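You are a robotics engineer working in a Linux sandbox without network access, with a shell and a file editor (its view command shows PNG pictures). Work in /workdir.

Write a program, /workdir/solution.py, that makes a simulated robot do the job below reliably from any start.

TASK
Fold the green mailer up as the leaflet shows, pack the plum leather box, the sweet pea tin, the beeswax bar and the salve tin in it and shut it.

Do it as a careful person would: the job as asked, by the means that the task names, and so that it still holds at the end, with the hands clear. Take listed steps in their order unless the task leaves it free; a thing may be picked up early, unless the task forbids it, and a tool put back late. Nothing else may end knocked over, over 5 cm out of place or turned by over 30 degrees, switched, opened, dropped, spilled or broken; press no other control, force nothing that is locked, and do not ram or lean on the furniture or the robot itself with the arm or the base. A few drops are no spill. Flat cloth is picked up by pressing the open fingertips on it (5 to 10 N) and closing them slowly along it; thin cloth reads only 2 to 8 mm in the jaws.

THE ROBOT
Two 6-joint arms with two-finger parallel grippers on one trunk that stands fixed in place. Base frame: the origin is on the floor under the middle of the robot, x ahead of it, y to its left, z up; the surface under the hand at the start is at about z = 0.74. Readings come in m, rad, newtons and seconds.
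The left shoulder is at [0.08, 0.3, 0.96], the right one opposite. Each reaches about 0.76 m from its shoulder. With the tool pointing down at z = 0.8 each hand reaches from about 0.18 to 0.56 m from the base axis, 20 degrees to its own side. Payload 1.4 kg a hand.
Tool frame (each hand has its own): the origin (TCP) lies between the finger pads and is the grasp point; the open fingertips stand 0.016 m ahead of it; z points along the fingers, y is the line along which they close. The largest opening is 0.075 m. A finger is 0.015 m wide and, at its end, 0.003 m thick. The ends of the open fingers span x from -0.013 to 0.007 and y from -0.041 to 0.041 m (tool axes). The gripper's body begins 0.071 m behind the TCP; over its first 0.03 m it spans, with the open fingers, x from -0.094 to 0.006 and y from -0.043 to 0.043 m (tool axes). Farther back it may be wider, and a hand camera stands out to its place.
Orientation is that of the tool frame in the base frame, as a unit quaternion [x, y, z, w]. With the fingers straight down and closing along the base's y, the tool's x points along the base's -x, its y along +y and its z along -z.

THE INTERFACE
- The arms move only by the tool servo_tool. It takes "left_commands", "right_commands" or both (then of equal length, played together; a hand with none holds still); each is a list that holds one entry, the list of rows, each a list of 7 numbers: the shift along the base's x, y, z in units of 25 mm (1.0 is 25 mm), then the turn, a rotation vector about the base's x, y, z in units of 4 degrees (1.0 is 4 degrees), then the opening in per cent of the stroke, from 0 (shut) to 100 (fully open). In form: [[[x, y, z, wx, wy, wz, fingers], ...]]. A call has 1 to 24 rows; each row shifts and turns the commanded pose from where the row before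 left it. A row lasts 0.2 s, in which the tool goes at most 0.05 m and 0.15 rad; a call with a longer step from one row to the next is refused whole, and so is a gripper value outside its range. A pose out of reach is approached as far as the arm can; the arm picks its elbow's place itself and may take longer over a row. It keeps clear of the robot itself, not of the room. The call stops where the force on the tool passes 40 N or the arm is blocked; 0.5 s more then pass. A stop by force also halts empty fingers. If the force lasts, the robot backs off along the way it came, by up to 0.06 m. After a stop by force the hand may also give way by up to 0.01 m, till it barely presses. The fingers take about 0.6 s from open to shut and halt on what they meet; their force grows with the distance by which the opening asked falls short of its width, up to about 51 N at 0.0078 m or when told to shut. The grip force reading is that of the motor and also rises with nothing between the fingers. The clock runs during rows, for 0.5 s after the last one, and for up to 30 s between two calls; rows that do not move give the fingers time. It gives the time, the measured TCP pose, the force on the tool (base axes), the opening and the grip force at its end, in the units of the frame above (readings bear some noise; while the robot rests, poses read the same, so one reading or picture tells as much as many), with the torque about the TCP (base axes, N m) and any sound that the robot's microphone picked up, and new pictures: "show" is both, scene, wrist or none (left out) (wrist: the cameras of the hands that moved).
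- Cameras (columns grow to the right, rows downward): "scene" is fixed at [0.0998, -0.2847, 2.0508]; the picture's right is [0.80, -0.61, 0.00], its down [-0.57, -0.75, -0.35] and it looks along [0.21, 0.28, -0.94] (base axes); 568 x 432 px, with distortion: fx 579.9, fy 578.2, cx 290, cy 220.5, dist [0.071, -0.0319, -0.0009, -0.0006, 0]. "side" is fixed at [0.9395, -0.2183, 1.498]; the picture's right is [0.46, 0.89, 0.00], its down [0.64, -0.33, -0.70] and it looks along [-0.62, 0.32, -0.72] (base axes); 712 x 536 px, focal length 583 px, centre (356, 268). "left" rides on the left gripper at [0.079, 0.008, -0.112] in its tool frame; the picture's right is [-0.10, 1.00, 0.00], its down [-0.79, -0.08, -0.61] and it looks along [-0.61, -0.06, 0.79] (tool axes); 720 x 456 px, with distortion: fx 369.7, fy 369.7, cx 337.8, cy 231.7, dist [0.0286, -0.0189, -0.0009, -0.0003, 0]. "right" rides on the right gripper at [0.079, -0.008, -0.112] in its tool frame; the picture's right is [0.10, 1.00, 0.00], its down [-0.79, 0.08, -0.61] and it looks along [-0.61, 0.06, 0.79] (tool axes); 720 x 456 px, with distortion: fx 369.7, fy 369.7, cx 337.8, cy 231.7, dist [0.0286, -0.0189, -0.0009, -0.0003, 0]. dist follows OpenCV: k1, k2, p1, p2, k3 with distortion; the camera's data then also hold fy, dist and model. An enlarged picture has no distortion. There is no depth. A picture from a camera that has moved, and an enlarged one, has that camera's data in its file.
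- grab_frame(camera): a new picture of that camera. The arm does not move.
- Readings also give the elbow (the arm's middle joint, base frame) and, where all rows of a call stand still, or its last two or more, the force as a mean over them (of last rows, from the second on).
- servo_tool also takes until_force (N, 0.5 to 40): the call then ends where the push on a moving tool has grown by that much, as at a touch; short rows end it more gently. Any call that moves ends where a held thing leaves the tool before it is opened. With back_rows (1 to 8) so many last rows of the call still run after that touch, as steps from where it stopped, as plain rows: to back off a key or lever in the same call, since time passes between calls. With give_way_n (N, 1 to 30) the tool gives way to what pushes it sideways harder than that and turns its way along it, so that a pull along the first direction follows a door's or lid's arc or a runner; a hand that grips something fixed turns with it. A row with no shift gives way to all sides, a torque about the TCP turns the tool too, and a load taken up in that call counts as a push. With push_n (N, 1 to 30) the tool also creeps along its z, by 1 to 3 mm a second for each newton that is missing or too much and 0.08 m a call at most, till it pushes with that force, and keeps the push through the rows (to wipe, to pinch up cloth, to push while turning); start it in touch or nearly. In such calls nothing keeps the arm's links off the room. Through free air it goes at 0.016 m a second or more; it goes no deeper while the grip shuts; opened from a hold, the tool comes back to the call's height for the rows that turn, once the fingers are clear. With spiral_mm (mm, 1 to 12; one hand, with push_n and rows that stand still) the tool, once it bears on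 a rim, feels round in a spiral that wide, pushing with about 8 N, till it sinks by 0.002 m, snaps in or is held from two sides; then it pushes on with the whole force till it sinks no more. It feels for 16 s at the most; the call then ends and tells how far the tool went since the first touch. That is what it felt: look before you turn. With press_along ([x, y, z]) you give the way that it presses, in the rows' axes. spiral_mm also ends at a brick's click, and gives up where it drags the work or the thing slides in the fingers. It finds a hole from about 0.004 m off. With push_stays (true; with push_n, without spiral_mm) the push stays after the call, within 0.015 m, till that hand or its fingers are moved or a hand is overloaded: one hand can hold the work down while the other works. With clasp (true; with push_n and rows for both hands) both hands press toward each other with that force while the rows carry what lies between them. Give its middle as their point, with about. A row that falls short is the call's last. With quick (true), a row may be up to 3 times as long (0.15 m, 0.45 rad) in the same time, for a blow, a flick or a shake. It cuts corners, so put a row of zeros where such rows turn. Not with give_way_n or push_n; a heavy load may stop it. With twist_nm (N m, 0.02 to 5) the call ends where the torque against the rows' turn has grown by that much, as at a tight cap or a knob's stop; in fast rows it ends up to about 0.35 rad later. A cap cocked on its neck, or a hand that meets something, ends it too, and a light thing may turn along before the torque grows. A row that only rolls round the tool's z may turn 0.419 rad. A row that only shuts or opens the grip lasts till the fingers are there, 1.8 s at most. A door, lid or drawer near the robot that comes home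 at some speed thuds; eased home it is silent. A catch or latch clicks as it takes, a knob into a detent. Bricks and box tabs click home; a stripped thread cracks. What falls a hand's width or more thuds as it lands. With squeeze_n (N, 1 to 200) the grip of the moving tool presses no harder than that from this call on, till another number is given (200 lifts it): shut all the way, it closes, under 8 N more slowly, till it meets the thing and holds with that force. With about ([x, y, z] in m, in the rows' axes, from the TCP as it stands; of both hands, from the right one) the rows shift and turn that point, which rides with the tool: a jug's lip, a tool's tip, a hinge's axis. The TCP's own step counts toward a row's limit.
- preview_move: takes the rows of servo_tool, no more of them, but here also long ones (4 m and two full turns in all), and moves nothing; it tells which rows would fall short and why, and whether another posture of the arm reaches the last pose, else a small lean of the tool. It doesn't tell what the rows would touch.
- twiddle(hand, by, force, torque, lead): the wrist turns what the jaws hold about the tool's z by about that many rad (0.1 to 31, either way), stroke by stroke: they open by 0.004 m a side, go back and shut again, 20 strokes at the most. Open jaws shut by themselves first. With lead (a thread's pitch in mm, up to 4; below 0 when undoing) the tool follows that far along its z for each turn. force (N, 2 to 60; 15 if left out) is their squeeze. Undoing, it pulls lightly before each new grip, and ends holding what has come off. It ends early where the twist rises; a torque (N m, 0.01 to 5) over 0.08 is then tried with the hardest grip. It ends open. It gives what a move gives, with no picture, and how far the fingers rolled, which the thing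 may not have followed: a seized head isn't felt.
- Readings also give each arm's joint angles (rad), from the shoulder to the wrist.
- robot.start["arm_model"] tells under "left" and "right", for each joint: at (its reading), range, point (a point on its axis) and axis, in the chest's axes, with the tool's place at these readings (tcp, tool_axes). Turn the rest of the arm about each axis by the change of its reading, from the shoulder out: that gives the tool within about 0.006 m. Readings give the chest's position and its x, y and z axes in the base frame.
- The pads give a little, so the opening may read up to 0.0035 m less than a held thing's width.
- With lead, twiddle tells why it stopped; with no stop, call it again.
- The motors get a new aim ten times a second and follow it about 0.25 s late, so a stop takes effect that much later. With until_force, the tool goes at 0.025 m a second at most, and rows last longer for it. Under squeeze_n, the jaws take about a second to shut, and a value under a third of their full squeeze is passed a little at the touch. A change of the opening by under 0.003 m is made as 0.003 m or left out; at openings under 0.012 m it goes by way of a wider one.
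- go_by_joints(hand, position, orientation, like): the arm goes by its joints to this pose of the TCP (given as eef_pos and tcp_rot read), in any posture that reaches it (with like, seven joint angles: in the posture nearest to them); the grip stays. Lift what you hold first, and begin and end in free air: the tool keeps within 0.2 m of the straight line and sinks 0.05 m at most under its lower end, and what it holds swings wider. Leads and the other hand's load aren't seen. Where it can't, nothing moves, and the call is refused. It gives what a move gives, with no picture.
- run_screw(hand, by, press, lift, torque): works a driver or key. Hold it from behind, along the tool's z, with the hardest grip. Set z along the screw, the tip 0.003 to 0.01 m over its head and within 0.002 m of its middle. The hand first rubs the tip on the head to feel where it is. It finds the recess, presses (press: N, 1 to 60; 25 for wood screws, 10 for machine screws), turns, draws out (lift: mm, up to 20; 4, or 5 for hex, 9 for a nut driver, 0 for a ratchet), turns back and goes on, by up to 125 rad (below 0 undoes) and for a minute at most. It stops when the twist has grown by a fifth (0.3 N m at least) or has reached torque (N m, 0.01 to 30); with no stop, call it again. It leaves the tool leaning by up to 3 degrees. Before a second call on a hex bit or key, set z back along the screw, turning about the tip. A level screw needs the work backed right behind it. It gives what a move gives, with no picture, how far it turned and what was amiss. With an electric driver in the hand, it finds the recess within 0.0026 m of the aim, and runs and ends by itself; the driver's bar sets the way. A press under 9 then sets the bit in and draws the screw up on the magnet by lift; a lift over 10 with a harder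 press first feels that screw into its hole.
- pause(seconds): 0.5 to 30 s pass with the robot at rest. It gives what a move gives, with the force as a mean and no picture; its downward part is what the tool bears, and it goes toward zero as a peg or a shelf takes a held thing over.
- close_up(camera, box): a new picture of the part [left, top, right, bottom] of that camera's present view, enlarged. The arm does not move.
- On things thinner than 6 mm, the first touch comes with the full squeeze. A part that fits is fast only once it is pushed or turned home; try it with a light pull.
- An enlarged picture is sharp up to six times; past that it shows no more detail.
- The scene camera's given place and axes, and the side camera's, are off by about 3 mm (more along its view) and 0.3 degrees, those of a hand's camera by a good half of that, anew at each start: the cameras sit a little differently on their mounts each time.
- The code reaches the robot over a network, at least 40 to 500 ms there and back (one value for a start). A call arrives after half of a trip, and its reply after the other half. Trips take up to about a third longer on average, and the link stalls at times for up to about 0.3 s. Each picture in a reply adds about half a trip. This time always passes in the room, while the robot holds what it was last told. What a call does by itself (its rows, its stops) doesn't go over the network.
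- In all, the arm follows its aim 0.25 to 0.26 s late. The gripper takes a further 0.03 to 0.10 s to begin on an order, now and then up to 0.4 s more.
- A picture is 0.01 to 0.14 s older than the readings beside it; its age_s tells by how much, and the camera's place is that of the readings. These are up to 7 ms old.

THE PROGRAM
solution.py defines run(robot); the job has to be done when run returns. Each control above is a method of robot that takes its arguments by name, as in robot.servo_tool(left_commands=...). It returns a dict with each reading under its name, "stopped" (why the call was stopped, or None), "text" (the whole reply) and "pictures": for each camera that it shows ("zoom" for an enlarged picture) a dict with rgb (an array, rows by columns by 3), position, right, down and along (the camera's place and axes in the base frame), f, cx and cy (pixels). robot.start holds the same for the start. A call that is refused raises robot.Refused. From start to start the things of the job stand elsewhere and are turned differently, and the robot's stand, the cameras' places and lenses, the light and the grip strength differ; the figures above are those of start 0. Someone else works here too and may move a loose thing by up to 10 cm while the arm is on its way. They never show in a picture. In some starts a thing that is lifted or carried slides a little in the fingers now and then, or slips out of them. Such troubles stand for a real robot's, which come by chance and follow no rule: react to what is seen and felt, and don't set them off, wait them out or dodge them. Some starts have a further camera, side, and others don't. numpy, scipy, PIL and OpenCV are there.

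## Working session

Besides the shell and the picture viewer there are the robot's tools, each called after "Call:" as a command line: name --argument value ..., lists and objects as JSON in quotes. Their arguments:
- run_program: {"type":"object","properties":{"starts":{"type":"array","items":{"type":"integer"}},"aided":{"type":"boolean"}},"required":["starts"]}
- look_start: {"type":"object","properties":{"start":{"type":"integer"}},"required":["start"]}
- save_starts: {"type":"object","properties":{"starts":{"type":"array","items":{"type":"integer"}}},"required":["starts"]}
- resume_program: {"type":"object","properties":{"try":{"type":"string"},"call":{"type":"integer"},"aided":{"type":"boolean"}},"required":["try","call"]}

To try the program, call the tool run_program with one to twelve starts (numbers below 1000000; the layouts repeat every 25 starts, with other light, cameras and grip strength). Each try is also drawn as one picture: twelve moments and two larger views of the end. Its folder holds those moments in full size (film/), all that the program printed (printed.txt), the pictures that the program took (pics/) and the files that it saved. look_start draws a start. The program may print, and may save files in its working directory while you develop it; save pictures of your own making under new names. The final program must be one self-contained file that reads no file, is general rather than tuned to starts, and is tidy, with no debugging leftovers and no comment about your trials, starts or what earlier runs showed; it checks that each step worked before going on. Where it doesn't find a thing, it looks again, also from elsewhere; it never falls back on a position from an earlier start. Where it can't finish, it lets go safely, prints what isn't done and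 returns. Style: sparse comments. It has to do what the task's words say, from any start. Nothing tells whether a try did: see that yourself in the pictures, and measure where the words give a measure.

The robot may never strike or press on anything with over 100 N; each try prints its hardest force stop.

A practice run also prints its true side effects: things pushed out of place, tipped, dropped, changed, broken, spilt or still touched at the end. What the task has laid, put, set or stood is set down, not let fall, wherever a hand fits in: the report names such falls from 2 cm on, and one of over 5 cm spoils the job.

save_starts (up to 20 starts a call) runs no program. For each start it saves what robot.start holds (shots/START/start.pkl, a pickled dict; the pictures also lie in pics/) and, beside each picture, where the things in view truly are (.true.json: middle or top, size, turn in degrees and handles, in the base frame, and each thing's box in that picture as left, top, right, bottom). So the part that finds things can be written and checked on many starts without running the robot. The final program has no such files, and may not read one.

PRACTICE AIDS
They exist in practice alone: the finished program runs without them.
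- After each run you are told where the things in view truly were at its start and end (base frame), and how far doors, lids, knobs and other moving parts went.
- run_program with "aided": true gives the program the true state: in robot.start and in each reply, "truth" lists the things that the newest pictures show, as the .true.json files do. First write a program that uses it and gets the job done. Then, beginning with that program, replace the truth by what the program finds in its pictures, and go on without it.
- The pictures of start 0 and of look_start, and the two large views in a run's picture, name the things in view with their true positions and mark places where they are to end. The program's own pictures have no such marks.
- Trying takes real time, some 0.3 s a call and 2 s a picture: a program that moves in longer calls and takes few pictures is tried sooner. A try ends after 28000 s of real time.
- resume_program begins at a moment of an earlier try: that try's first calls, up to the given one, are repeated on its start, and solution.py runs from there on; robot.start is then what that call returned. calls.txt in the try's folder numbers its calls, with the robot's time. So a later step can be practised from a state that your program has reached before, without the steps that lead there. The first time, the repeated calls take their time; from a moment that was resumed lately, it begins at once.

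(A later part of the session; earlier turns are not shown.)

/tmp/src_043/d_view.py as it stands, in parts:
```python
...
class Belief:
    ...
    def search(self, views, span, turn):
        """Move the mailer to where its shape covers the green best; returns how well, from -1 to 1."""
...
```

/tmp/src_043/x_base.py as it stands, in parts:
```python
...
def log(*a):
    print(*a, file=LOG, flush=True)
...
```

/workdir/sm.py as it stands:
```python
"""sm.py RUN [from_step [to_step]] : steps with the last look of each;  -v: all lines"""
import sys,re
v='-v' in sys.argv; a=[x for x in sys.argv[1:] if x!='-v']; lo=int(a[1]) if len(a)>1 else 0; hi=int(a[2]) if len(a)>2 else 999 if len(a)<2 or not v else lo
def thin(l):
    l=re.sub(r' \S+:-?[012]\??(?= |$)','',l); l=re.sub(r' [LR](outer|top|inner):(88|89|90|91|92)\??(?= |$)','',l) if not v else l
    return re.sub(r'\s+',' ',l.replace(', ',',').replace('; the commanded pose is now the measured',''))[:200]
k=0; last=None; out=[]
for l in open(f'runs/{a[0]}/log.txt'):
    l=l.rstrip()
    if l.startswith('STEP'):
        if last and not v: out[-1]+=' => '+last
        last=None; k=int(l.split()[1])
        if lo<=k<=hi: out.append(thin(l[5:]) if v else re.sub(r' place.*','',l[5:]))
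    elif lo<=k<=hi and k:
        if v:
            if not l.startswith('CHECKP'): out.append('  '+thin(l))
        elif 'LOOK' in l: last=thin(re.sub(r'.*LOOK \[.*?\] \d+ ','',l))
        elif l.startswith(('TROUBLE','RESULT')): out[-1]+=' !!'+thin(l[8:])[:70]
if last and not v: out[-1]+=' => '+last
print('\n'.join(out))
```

```bash
cd /workdir; for r in runs/03[2-9]* runs/04[01]*; do echo $r $(stat -c %w $r | cut -c12-19) $(stat -c %y $r/solution.py | cut -c12-19) first_ck $(grep -m1 CHECKP $r/log.txt | cut -c1-60) end $(stat -c %y $r/film.png | cut -c12-19) $(grep -v '^#' $r/calls.txt | head -2 | tr '\n' ' ' | cut -c1-150); done; sed -n 310,320p runs/043_start118/calls.txt; cat exp.py; cat mk.sh
```

```text
runs/032_start22 02:28:21 23:53:30 first_ck end 00:00:00 1 5.2 s servo_tool 2 5.6 s grab_frame
runs/033_start22 02:28:26 00:31:22 first_ck end 00:00:00 1 5.2 s servo_tool 2 5.6 s grab_frame
runs/034_start22 02:28:26 00:45:33 first_ck CHECKPOINT rightside 187 t=348.8 00:53:07 cpu 3 end 00:00:00 1 5.2 s servo_tool 2 5.6 s grab_frame
runs/035_start22 02:28:26 00:57:02 first_ck CHECKPOINT bridge 167 t=316.0 00:58:59 cpu 2 end 00:00:00 1 5.2 s servo_tool 2 5.6 s grab_frame
runs/036_start22 02:28:33 01:09:19 first_ck CHECKPOINT leftside 247 t=444.3 01:19:18 cpu 4 end 00:00:00 1 5.2 s servo_tool 2 5.6 s grab_frame
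runs/037_start22 02:28:33 01:21:57 first_ck CHECKPOINT seat 259 t=460.2 01:28:34 cpu 1 end 00:00:00 1 5.2 s servo_tool 2 5.6 s grab_frame
runs/038_start22 02:28:33 01:31:01 first_ck CHECKPOINT held 267 t=469.2 01:35:01 cpu 1 end 00:00:00 1 5.2 s servo_tool 2 5.6 s grab_frame
runs/039_start22 03:02:41 03:02:41 first_ck CHECKPOINT box 343 t=589.1 03:58:28 cpu 14 end 00:00:00 1 5.2 s servo_tool 2 5.6 s grab_frame
runs/040_start22 04:52:37 04:52:37 first_ck CHECKPOINT leftwing 462 t=845.7 05:10:09 cpu 6 end 00:00:00 1 5.2 s servo_tool 2 5.6 s grab_frame
runs/041_start22 05:29:30 05:29:30 first_ck CHECKPOINT shut 523 t=961.5 05:45:50 cpu 8 end 00:00:00 1 5.2 s servo_tool 2 5.6 s grab_frame
310 541.5 s close_up
311 543.2 s servo_tool
312 544.7 s servo_tool
313 544.9 s close_up
314 545.2 s preview_move
315 548.0 s servo_tool
316 549.0 s go_by_joints
317 551.8 s servo_tool
318 552.0 s close_up
319 552.2 s close_up
320 552.5 s grab_frame
@guard
def run(robot):
    x=X(robot); log('RESULT', x.work()); x.checkpoint('end'); x.report()
#!/bin/bash
cd /workdir; cat src/[a-w]_*.py src/x_base.py $@ > solution.py; python3 -m py_compile solution.py
```

```bash
cd /workdir; f(){ python3 sm.py $1 $2 $3 -v | cut -c1-190; }; python3 sm.py 043_start106 8; f 043_start106 $(python3 sm.py 043_start106 | grep -m1 "fold the right side" | cut -d' ' -f1); echo; python3 sm.py 043_start111 8
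```

```text
8 fold the left front ear 1 => 294s dM [2.1,-2.1] 0.5 Lbe:-7 Lfe:90 Rbe:-3? back:70? front:86
9 fold the left back ear 1 => 314s dM [1.7,-1.8] 0.6 Lbe:81 Lfe:90 Rbe:-3? back:61? front:86
10 raise the back wall 1 => 330s dM [2.2,-1.7] 0.6 Lbe:81 Lfe:90? Rbe:-3 back:75 front:86
11 brace the walls 1 => 351s dM [2.2,-1.6] 0.6 Lbe:80(83) Lfe:88 Rbe:-3? back:92 front:89
12 fold the right front ear 1 => 377s dM [2.2,-1.6] 0.6 Lbe:80(84) Lfe:88 Rbe:-3 Rfe:87 back:92 front:89?
13 fold the right back ear 1 => 398s dM [2.7,-1.6] -0.2 Lbe:80(83) Lfe:88 Rbe:100 Rfe:87 back:92? front:89?
14 lift the right side 1 => 420s dM [2.0,-1.4] -0.2 Lbe:80 Lfe:88 Rbe:90? Rfe:87 back:92 front:89
15 lift the right side 2 => 443s dM [2.4,-1.8] -0.0 tilt1 Lbe:80 Lfe:89 Rbe:90? Rfe:87 Rinner:-1?(0) Rwing:1(-1) back:92 front:90
16 lift the right side 3 => 465s dM [2.2,-2.1] 0.3 Lbe:80 Lfe:90 Rbe:90? Rfe:87 Rinner:14?(7) Router:40?(14) Rtop:45?(11) back:92 front:90
17 fold the right side 1 !!Stopped('a hand was held up (stopped in row 20 (right hand): the arm w => 502s dM [2.7,-1.5] 0.6 Lbe:69(71) Lfe:84 Rbe:89 Rfe:86 Rinner:52(43) Router:75(41) Rtop:40(55) back:92(89) front:90?
18 fold the right side 2 => 554s dM [2.6,-1.9] 0.4 Lbe:64 Lfe:90 Linner:-0?(2) Rbe:90 Rfe:87 Rinner:60(45) Router:7(95) Rtop:78(45) back:75 front:92?(87)
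19 take a new hold 1 => 566s dM [1.8,-1.1] 0.2 Lbe:64 Lfe:90? Linner:-0?(2) Rbe:90 Rfe:87 Rinner:60(52) Router:14(24) Rtop:45(49) back:75? front:92?(53)
20 stand the front wall up 2 => 592s dM [1.6,-1.1] 0.2 Lbe:64 Lfe:90 Linner:-0(2) Rbe:90 Rfe:87 Rinner:60?(55) Router:14? Rtop:45?(49) back:74 front:53
21 take a new hold 2 => 601s dM [1.7,-1.0] 0.2 Lbe:64 Lfe:90 Linner:-0?(2) Rbe:90 Rfe:87 Rinner:60?(54) Router:14? Rtop:45?(50) back:74 front:53
22 stand the front wall up 3 => 617s dM [1.7,-1.0] 0.2 Lbe:64 Lfe:90 Linner:-0(2) Rbe:90(88) Rfe:87 Rinner:60?(54) Router:14? Rtop:45?(51) back:74 front:53
23 take a new hold 3 => 625s dM [1.7,-0.9] 0.2 Lbe:64 Lfe:90 Linner:-0?(2) Rbe:90(88) Rfe:87 Rinner:60?(54) Router:14? Rtop:45?(51) back:74 front:53
24 stand the front wall up 4 => 641s dM [1.8,-0.9] 0.2 Lbe:64 Lfe:90 Rbe:90 Rfe:87 Rinner:60?(54) Router:14? Rtop:45?(51) back:74 front:53
25 take a new hold 4 => 650s dM [1.8,-0.9] 0.2 Lbe:64 Lfe:90 Rbe:90(88) Rfe:87 Rinner:60?(54) Router:14? Rtop:45?(51) back:74 front:53
26 stand the front wall up 5 !!ake a new hold => 667s dM [1.8,-0.9] 0.2 Lbe:64 Lfe:90 Rbe:90(88) Rfe:87 Rinner:60?(54) Router:14? Rtop:45?(51) back:74 front:53
17 fold the right side 1 place [0.381 0.072 0.725] left ears
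   across right 0 0.7 (((0.012),(0.0)),-1,(32,42,0.6944444444444445))
  250 474s r [16,-275,61] e[-1,-1,-2] F[0,2,2] g53
   LOOK [101,95] 251 474s dM [3.3,-2.4] 0.4 Lbe:80 Lfe:90 Rbe:90? Rfe:87? Rinner:0(5) Router:40?(13) Rtop:19(13) back:92 front:90
  252 476s r [15,-275,34] e[-2,-1,-3] F[0,-1,2] g53
  253 477s r [16,-275,27] e[-1,-1,-2] F[0,1,2] g53
  254 482s r [16,-108,66] e[4,-3,10] F[-7,-8,15] g53
   MID 255 482s dM [3.3,-1.4] 0.4 Lbe:80 Lfe:89 Rbe:90 Rfe:90(87) Rinner:32(5) Router:68(13) Rtop:79(13) back:92 front:90
   force right [ 3.4 2.7 -9.3] ff [ 0. -0. -4.6]
  256 484s r [51,-84,68] e[37,20,45] F[-1,-1,13] g19
   MID 257 484s dM [4.3,-1.4] 1.4 Lbe:81 Lfe:90 Rbe:90 Rfe:88 Rinner:34(5) Router:70(13) Rtop:77(13) back:92? front:90?
   force right [ 4. 3.6 -15.1] ff [ 0. 0. -1.1]
   MID 258 484s dM [4.3,-1.4] 1.4 Lbe:81 Lfe:90 Rbe:90 Rfe:88 Rinner:34(80) Router:70(90) Rtop:77(90) back:92? front:90?
   force right [ 4. 3.6 -15.1] ff [ 0. 0. -1.1]
  259 488s r [54,-66,63] e[39,37,46] F[-1,-1,19] g0
   MID 260 488s dM [4.3,-1.4] 1.4 Lbe:81 Lfe:89 Rbe:90 Rfe:88? Rinner:73(80) Router:72(90) Rtop:44(90) back:92 front:90?
  261 490s r [45,-73,66] e[31,30,43] F[0,1,6] g0
  262 492s r [44,-73,65] e[30,30,42] F[-1,0,5] g0
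   MID 263 492s dM [4.3,-1.4] 1.4 Lbe:81 Lfe:89 Rbe:90 Rfe:90(87) Rinner:66(80) Router:72(90) Rtop:50(90) back:92 front:90?
  265 498s r [53,-48,71] e[39,26,54] F[-1,-1,6] g0 stopped in row 20 (right hand): the arm was blocked (hand on something outside); the comma ['stops so far: 1']
  267 502s r [12,-74,121] e[0,0,0] F[-1,0,-4] g70 ['stops so far: 1']
  TROUBLE Stopped('a hand was held up (stopped in row 20 (right hand): the arm was blocked (hand on something outside) one)')
   LOOK [722,539] 271 502s dM [2.7,-1.5] 0.6 Lbe:69(71) Lfe:84 Rbe:89 Rfe:86 Rinner:52(43) Router:75(41) Rtop:40(55) back:92(89) front:90?

8 fold the left front ear 1 => 293s dM [-0.6,-1.7] -0.1 Lfe:86 Ltop:1(3) Rbe:-7? back:71? front:86
9 fold the left back ear 1 => 312s dM [-0.5,-1.5] -0.0 Lbe:83 Lfe:86 Ltop:0(2) Rbe:-7? back:59? front:86
10 raise the back wall 1 => 336s dM [-0.1,-2.8] 0.0 Lbe:83 Lfe:86 Ltop:0?(2) Rbe:-7 back:75 front:86 lid:6?(1)
11 brace the walls 1 => 362s dM [-0.7,-2.6] 0.0 Lbe:83 Lfe:85 Ltop:0(2) Rbe:-7? back:92 front:89
12 fold the right front ear 1 => 388s dM [-0.3,-2.6] 0.0 Lbe:83 Lfe:85 Ltop:0?(2) Rbe:-7 Rfe:89 Rtop:0(2) back:92? front:89?
13 fold the right back ear 1 => 408s dM [0.1,-2.5] 0.2 Lbe:83 Lfe:85 Ltop:0?(2) Rbe:98 Rfe:88 Rtop:0(2) back:92? front:89?
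14 lift the right side 1 => 431s dM [-0.2,-1.9] 0.1 Lbe:83 Lfe:85 Ltop:0(3) Rbe:98?(96) Rfe:88 Rinner:-0?(-2) Rtop:0?(3) back:92 front:89
15 lift the right side 2 => 453s dM [-0.5,-3.5] -0.0 tilt1 Lbe:83(85) Lfe:86 Louter:1(-1) Ltop:0(3) Rbe:89?(88) Rfe:88 Rtop:0?(5) back:92 front:89
16 lift the right side 3 => 476s dM [-0.4,-2.1] 0.4 Lbe:83 Lfe:86 Ltop:0(3) Rbe:89? Rfe:88 Rinner:12?(3) Router:44?(17) Rtop:37?(11) back:92 front:89
17 fold the right side 1 !!Stopped('a hand was held up (stopped in row 11 (right hand): the arm w => 504s dM [0.2,-2.1] -0.4 Lbe:84 Lfe:87 Ltop:0?(3) Rbe:89 Rfe:89(90) Rinner:41(35) Router:40 Rtop:44(51) back:92 front:89?(88)
18 fold the right side 2 => 557s dM [-0.6,-2.1] -0.2 Lbe:76(80) Lfe:83(86) Ltop:0?(3) Rbe:88 Rfe:89(91) Rinner:47 Router:-0(11) Rtop:79(47) back:75 front:83
19 take a new hold 1 => 568s dM [0.0,-2.1] 0.1 Lbe:76 Lfe:83?(85) Ltop:0?(3) Rbe:88 Rfe:89 Rinner:47 Router:11 Rtop:47 back:75? front:83?(52)
20 stand the front wall up 2 => 592s dM [-0.1,-2.2] 0.1 Lbe:76 Lfe:84 Ltop:0(3) Rbe:88 Rfe:89 Rinner:47?(44) Router:11? Rtop:47?(50) back:75 front:52
21 take a new hold 2 => 601s dM [-0.0,-2.2] 0.1 Lbe:76 Lfe:84 Ltop:0(3) Rbe:88 Rfe:89 Rinner:47?(43) Router:11? Rtop:47?(51) back:75 front:52
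22 stand the front wall up 3 => 618s dM [-0.1,-2.3] 0.1 Lbe:76 Lfe:84 Ltop:0(3) Rbe:88 Rfe:89 Rinner:47?(41) Router:11? Rtop:47?(52) back:75 front:52
23 take a new hold 3 => 626s dM [-0.1,-2.2] 0.1 Lbe:76 Lfe:84 Ltop:0(3) Rbe:88 Rfe:89 Rinner:47?(41) Router:11? Rtop:47?(53) back:75 front:52
24 stand the front wall up 4 => 643s dM [-0.2,-2.3] 0.1 Lbe:76 Lfe:84 Linner:0(-2) Ltop:0(4) Rbe:88 Rfe:89 Rinner:47?(40) Router:11?(13) Rtop:47?(53) back:75 front:52
25 take a new hold 4 => 652s dM [-0.1,-2.2] 0.1 Lbe:76 Lfe:84 Linner:0?(-2) Ltop:0(4) Rbe:88 Rfe:89 Rinner:47?(40) Router:11? Rtop:47?(53) back:75 front:52
26 stand the front wall up 5 => 669s dM [-0.2,-2.3] 0.1 Lbe:76 Lfe:84 Linner:0(-2) Ltop:0(4) Rbe:88 Rfe:89 Rinner:47?(40) Router:11? Rtop:47?(52) back:75 front:52
27 take a new hold 5 !!tand the front wall up => 678s dM [-0.1,-2.2] 0.1 Lbe:76 Lfe:84 Linner:0?(-2) Ltop:0(4) Rbe:88 Rfe:89 Rinner:47?(41) Router:11? Rtop:47?(53) back:75 front:52
```

```bash
cd /workdir; cat > d3.py <<'E'
import re,sys,glob
pat=sys.argv[1]; keys=sys.argv[2].split(',') if len(sys.argv)>2 else []
runs=sys.argv[3:] or sorted(glob.glob('runs/043_*'))
for r in runs:
    on=False
    for l in open(r+'/log.txt'):
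        l=l.rstrip()
        if l.startswith('STEP'):
            on=bool(re.search(pat,l))
            if on: print(r[-3:],re.sub(r'\s+',' ',l[5:])); S='L' if 'left' in l.split('place')[0] else 'R'
        elif on and not l.startswith('CHECKP'):
            if 'LOOK' in l or 'MID' in l:
                w=l.split(); print('     ',w[0],*[t for t in w if any(t.startswith(k.replace('S',S)+':') for k in keys) or t.startswith('tilt')])
            else: print('     ',re.sub(r'\s+',' ',l).replace(', ',',')[:110])
E
python3 d3.py "lift the" Souter,Stop,Sinner runs/043_start106 runs/043_start111 runs/043_start112 runs/043_start114 | cut -c1-110 | awk '/^[0-9]/{printf "\n%s\n",$0;next}{sub(/^ +/,"");printf " | %s",$0}'
```

```text
106 14 lift the right side 1 place [0.382 0.072 1.241] left ears
 | across right 3 18.8 (((-0.016),0),-1,(12,32,18.77777777777778)) | 206 409s r [-17,-233,36] e[-6,-3,-3] F[4,0,-2] g60 | LOOK | 208 411s r [-12,-230,11] e[-1,0,-1] F[0,-1,2] g60 | 209 412s r [-14,-231,2] e[-4,-2,-2] F[1,0,5] g60 | 210 414s r [-15,-219,2] e[-4,0,-2] F[-4,-7,3] g60 | miss [-4.5 -0.5 -2. ] | 211 419s r [-20,-106,120] e[0,10,2] F[-2,-5,0] g60 | MID | force right [-0.1 -0.1 0.1] ff [-0. 1.7 -0.5] | 213 420s r [-21,-129,148] e[-1,2,-1] F[0,1,-2] g60 | LOOK | spot plum leather box left 0.0 [14,51,0,24] | spot plum leather box right 0.1 [61,79,0,3] | spot plum leather box scene 0.79 [-3,4,0,0]
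106 15 lift the right side 2 place [0.382 0.071 1.162] left ears
 | across right 0 11.1 (((-0.016),0),-1,(8,32,11.11111111111111)) | 222 432s r [-11,-230,38] e[-1,0,-2] F[-4,-1,2] g60 | LOOK Rinner:-1 Router:1 | 224 434s r [-12,-230,11] e[-1,0,-2] F[0,1,3] g60 | 225 435s r [-13,-230,3] e[-3,-1,-2] F[-2,0,5] g60 | 226 437s r [-14,-219,3] e[-3,-1,-2] F[-4,-8,2] g60 | miss [-3.5 -0.5 -2. ] | 227 442s r [-19,-107,121] e[0,9,1] F[-3,-3,0] g60 | MID tilt1 Rinner:-1 Router:1 | force right [-0.5 -0.5 1.3] ff [-0. 1.7 -0.5] | 229 443s r [-21,-130,148] e[-2,1,-2] F[-1,1,-3] g60 | LOOK tilt1 Rinner:-1?(0) Router:1? | spot plum leather box left 0.0 [13,52,0,24] | spot plum leather box right 0.09 [53,74,0,3] | spot plum leather box scene 0.78 [-3,3,0,1]
106 16 lift the right side 3 place [0.382 0.072 1.03 ] left ears
 | across right 57 11.1 (((-0.016),0),-1,(8,32,11.11111111111111)) | 238 453s r [-11,-230,36] e[-1,-1,-1] F[-5,-1,2] g60 | LOOK Rinner:-2(1) Rtop:4(1) | 240 455s r [-12,-230,9] e[-2,-1,-1] F[0,0,2] g60 | 241 457s r [-12,-230,0] e[-2,-1,-2] F[0,1,4] g60 | 242 459s r [-14,-219,1] e[-4,0,-2] F[-3,-7,2] g60 | miss [-4.1 -0.4 -1.7] | 243 463s r [-16,-121,116] e[4,-3,-1] F[-2,-7,-1] g60 | MID Rinner:14(1) Router:40(0) Rtop:45(1) | force right [-1.6 2. 0.5] ff [ 0. 1.7 -0.5] | 245 465s r [-19,-132,147] e[1,0,-1] F[0,0,-3] g60 | LOOK Rinner:14?(7) Router:40?(14) Rtop:45?(11)
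111 14 lift the right side 1 place [ 0.379 0.056 -1.187] left ears
 | across right 5 18.8 (((-0.016),0),-1,(12,32,18.77777777777778)) | 181 418s r [-11,-230,40] e[-1,-1,1] F[4,1,-2] g60 | LOOK Rtop:0(2) | 183 421s r [-12,-230,11] e[-2,-1,-1] F[0,0,2] g60 | 184 422s r [-14,-231,4] e[-4,-2,0] F[2,0,6] g60 | 185 424s r [-15,-220,4] e[-5,-2,0] F[-5,-7,3] g60 | miss [-4.8 -1.7 -0.3] | 186 429s r [-22,-108,122] e[-2,10,2] F[-3,-4,0] g60 | MID Rtop:0(2) | force right [ 0.4 0.1 -0.8] ff [-0. 1.7 -0.5] | 188 431s r [-23,-131,151] e[-2,1,1] F[-1,0,-3] g60 | LOOK Rinner:-0?(-2) Rtop:0?(3) | spot plum leather box left 0.0 [-148,41,0,-14] | spot plum leather box right 0.08 [-104,67,0,-38] | spot plum leather box scene 0.08 [-43,152,0,60] | spot plum leather box side -0.0 [-209,-57,0,-83] | spot salve tin left 0.0 [76,17,0,-44] | spot salve tin right 0.0 [76,17,0,-44] | spot salve tin scene 0.0 [76,17,0,-44] | spot salve tin side 0.0 [76,17,0,-44]
111 15 lift the right side 2 place [ 0.379 0.056 -1.12 ] left ears
 | across right 5 11.1 (((-0.016),0),-1,(8,32,11.11111111111111)) | 197 441s r [-13,-230,40] e[-3,0,0] F[1,-1,2] g60 | LOOK Rinner:-1 Rtop:0(3) | 199 443s r [-13,-229,13] e[-3,0,0] F[-1,-2,2] g60 | 200 444s r [-14,-229,6] e[-3,0,1] F[0,0,6] g60 | 201 446s r [-15,-220,5] e[-4,-2,0] F[-5,-8,3] g60 | miss [-4.3 -1.7 -0.1] | 202 451s r [-21,-108,125] e[-1,9,3] F[-2,-4,0] g60 | MID tilt1 Rinner:-1 Rtop:0(3) | force right [ 0.2 0.1 -0.5] ff [-0. 1.7 -0.5] | 204 453s r [-22,-131,154] e[-2,1,2] F[-1,1,-3] g60 | LOOK tilt1 Rinner:-1? Rtop:0?(5) | spot plum leather box left 0.0 [-147,43,0,-14] | spot plum leather box right 0.08 [-106,65,0,-41] | spot plum leather box scene 0.07 [-46,151,0,62] | spot plum leather box side -0.0 [-214,-50,0,90] | spot salve tin left 0.0 [77,19,0,-44] | spot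 salve tin right 0.0 [77,19,0,-44] | spot salve tin scene 0.0 [77,19,0,-44] | spot salve tin side 0.0 [77,19,0,-44]
111 16 lift the right side 3 place [ 0.38 0.058 -0.951] left ears
 | across right 61 11.1 (((-0.016),0),-1,(8,32,11.11111111111111)) | 213 464s r [-11,-230,37] e[-1,-1,0] F[-5,0,1] g60 | LOOK Rinner:-2 Rtop:4 | 215 466s r [-13,-230,11] e[-3,-2,0] F[0,1,2] g60 | 216 467s r [-13,-231,2] e[-3,-2,0] F[-1,0,4] g60 | 217 469s r [-15,-220,2] e[-4,-2,0] F[-5,-8,3] g60 | miss [-4.5 -1.9 0.1] | 218 474s r [-17,-124,120] e[3,-5,0] F[-3,-8,0] g60 | MID tilt1 Rinner:12(-2) Router:44(-1) Rtop:37(4) | force right [-0.8 2.5 -0.9] ff [-0. 1.7 -0.5] | 220 476s r [-21,-133,153] e[-1,0,3] F[-1,1,-3] g60 | LOOK Rinner:12?(3) Router:44?(17) Rtop:37?(11)
112 12 lift the left side 1 place [ 0.38 -0.092 -5.118] right ears
 | across left 2 17.0 (((0.016),0),1,(-12,-24,17.0)) | 166 327s l [-15,229,36] e[-5,-1,-2] F[3,-1,-2] g60 | LOOK Linner:1 Ltop:1 | 168 329s l [-12,228,9] e[-2,-1,-3] F[1,1,2] g60 | 169 330s l [-12,228,4] e[-2,-1,0] F[1,1,7] g60 | 170 332s l [-14,218,3] e[-4,-1,-1] F[-4,7,3] g60 | miss [-3.8 -0.6 -0.9] | 171 336s l [-18,112,121] e[2,-4,2] F[-4,6,-1] g60 | MID Linner:11(1) Louter:53(0) Ltop:35(2) | force left [-0.3 -1.2 -0.5] ff [ 0. -1.7 -0.5] | 173 338s l [-20,128,150] e[0,-2,1] F[-2,0,-3] g60 | LOOK Linner:11?(6) Louter:53?(21) Ltop:35?(10)
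112 14 lift the right side 1 place [ 0.379 -0.092 -4.605] left side
 | across right 2 17.0 (((-0.016),0),-1,(12,24,17.0)) | 200 381s r [-19,-206,42] e[-8,22,3] F[-4,2,1] g59 | 201 383s r [-13,-230,39] e[-2,-1,0] F[-4,2,1] g59 | LOOK Router:1 | 203 385s r [-13,-230,13] e[-3,-1,1] F[0,1,2] g59 | 204 386s r [-16,-231,1] e[-6,-1,-3] F[0,1,2] g59 | 205 388s r [-16,-220,1] e[-5,-1,-3] F[1,-5,0] g59 | miss [-5.1 -0.9 -2.7] | 206 393s r [-19,-117,120] e[2,1,3] F[0,-2,-3] g59 | MID Rinner:12(1) Router:47(-0) Rtop:41(0) | force right [ 0. 1.7 -1.9] ff [-0. 1.7 -0.5] | 208 394s r [-22,-132,150] e[0,0,2] F[0,1,-3] g59 | LOOK Rinner:12?(8) Router:47?(18) Rtop:41?(9)
114 17 lift the left side 1 place [ 0.385 -0.016 1.216] right ears
 | across left 1 17.0 (((0.016),0),1,(-12,-24,17.0)) | 204 374s l [-12,229,37] e[-1,0,-2] F[0,1,-3] g60 | LOOK Linner:1(-2) Ltop:1(5) | 206 376s l [-12,228,9] e[-2,-1,-3] F[1,0,2] g60 | 207 377s l [-14,229,3] e[-4,0,-1] F[0,1,6] g60 | 208 379s l [-15,220,2] e[-4,2,-1] F[-4,6,4] g61 | miss [-4.4 1.6 -1.5] | 209 384s l [-18,117,118] e[2,-1,-1] F[-3,5,1] g60 | MID Linner:14(-2) Louter:42(-0) Ltop:47(5) | force left [-0.8 -1. 1. ] ff [-0. -1.7 -0.5] | 211 385s l [-21,134,149] e[-1,1,0] F[-1,0,-4] g60 | LOOK Linner:14?(6) Louter:42?(15) Ltop:47?(14)
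114 19 lift the right side 1 place [ 0.385 -0.016 1.536] left side
 | across right 1 18.8 (((-0.016),0),-1,(12,32,18.77777777777778)) | 240 426s r [-39,-229,74] e[-29,0,35] F[-4,0,0] g60 | 241 428s r [-13,-228,39] e[-2,1,0] F[-4,0,0] g60 | LOOK Router:1 Rtop:0(2) | 243 430s r [-14,-228,12] e[-4,1,0] F[0,0,2] g60 | 244 431s r [-14,-228,3] e[-4,1,0] F[1,0,4] g60 | 245 433s r [-16,-218,2] e[-5,0,-1] F[-3,-6,2] g60 | miss [-5.3 0.2 -1.3] | 246 437s r [-21,-114,122] e[0,3,3] F[4,0,0] g60 | MID Rinner:11(-0) Router:52(-1) Rtop:35(2) | force right [ 0.6 1.8 -2.3] ff [ 0. 1.7 -0.5] | 248 439s r [-23,-132,152] e[-1,-1,3] F[0,0,-2] g60 | LOOK Rinner:11?(5) Router:52?(21) Rtop:35?(9)
```

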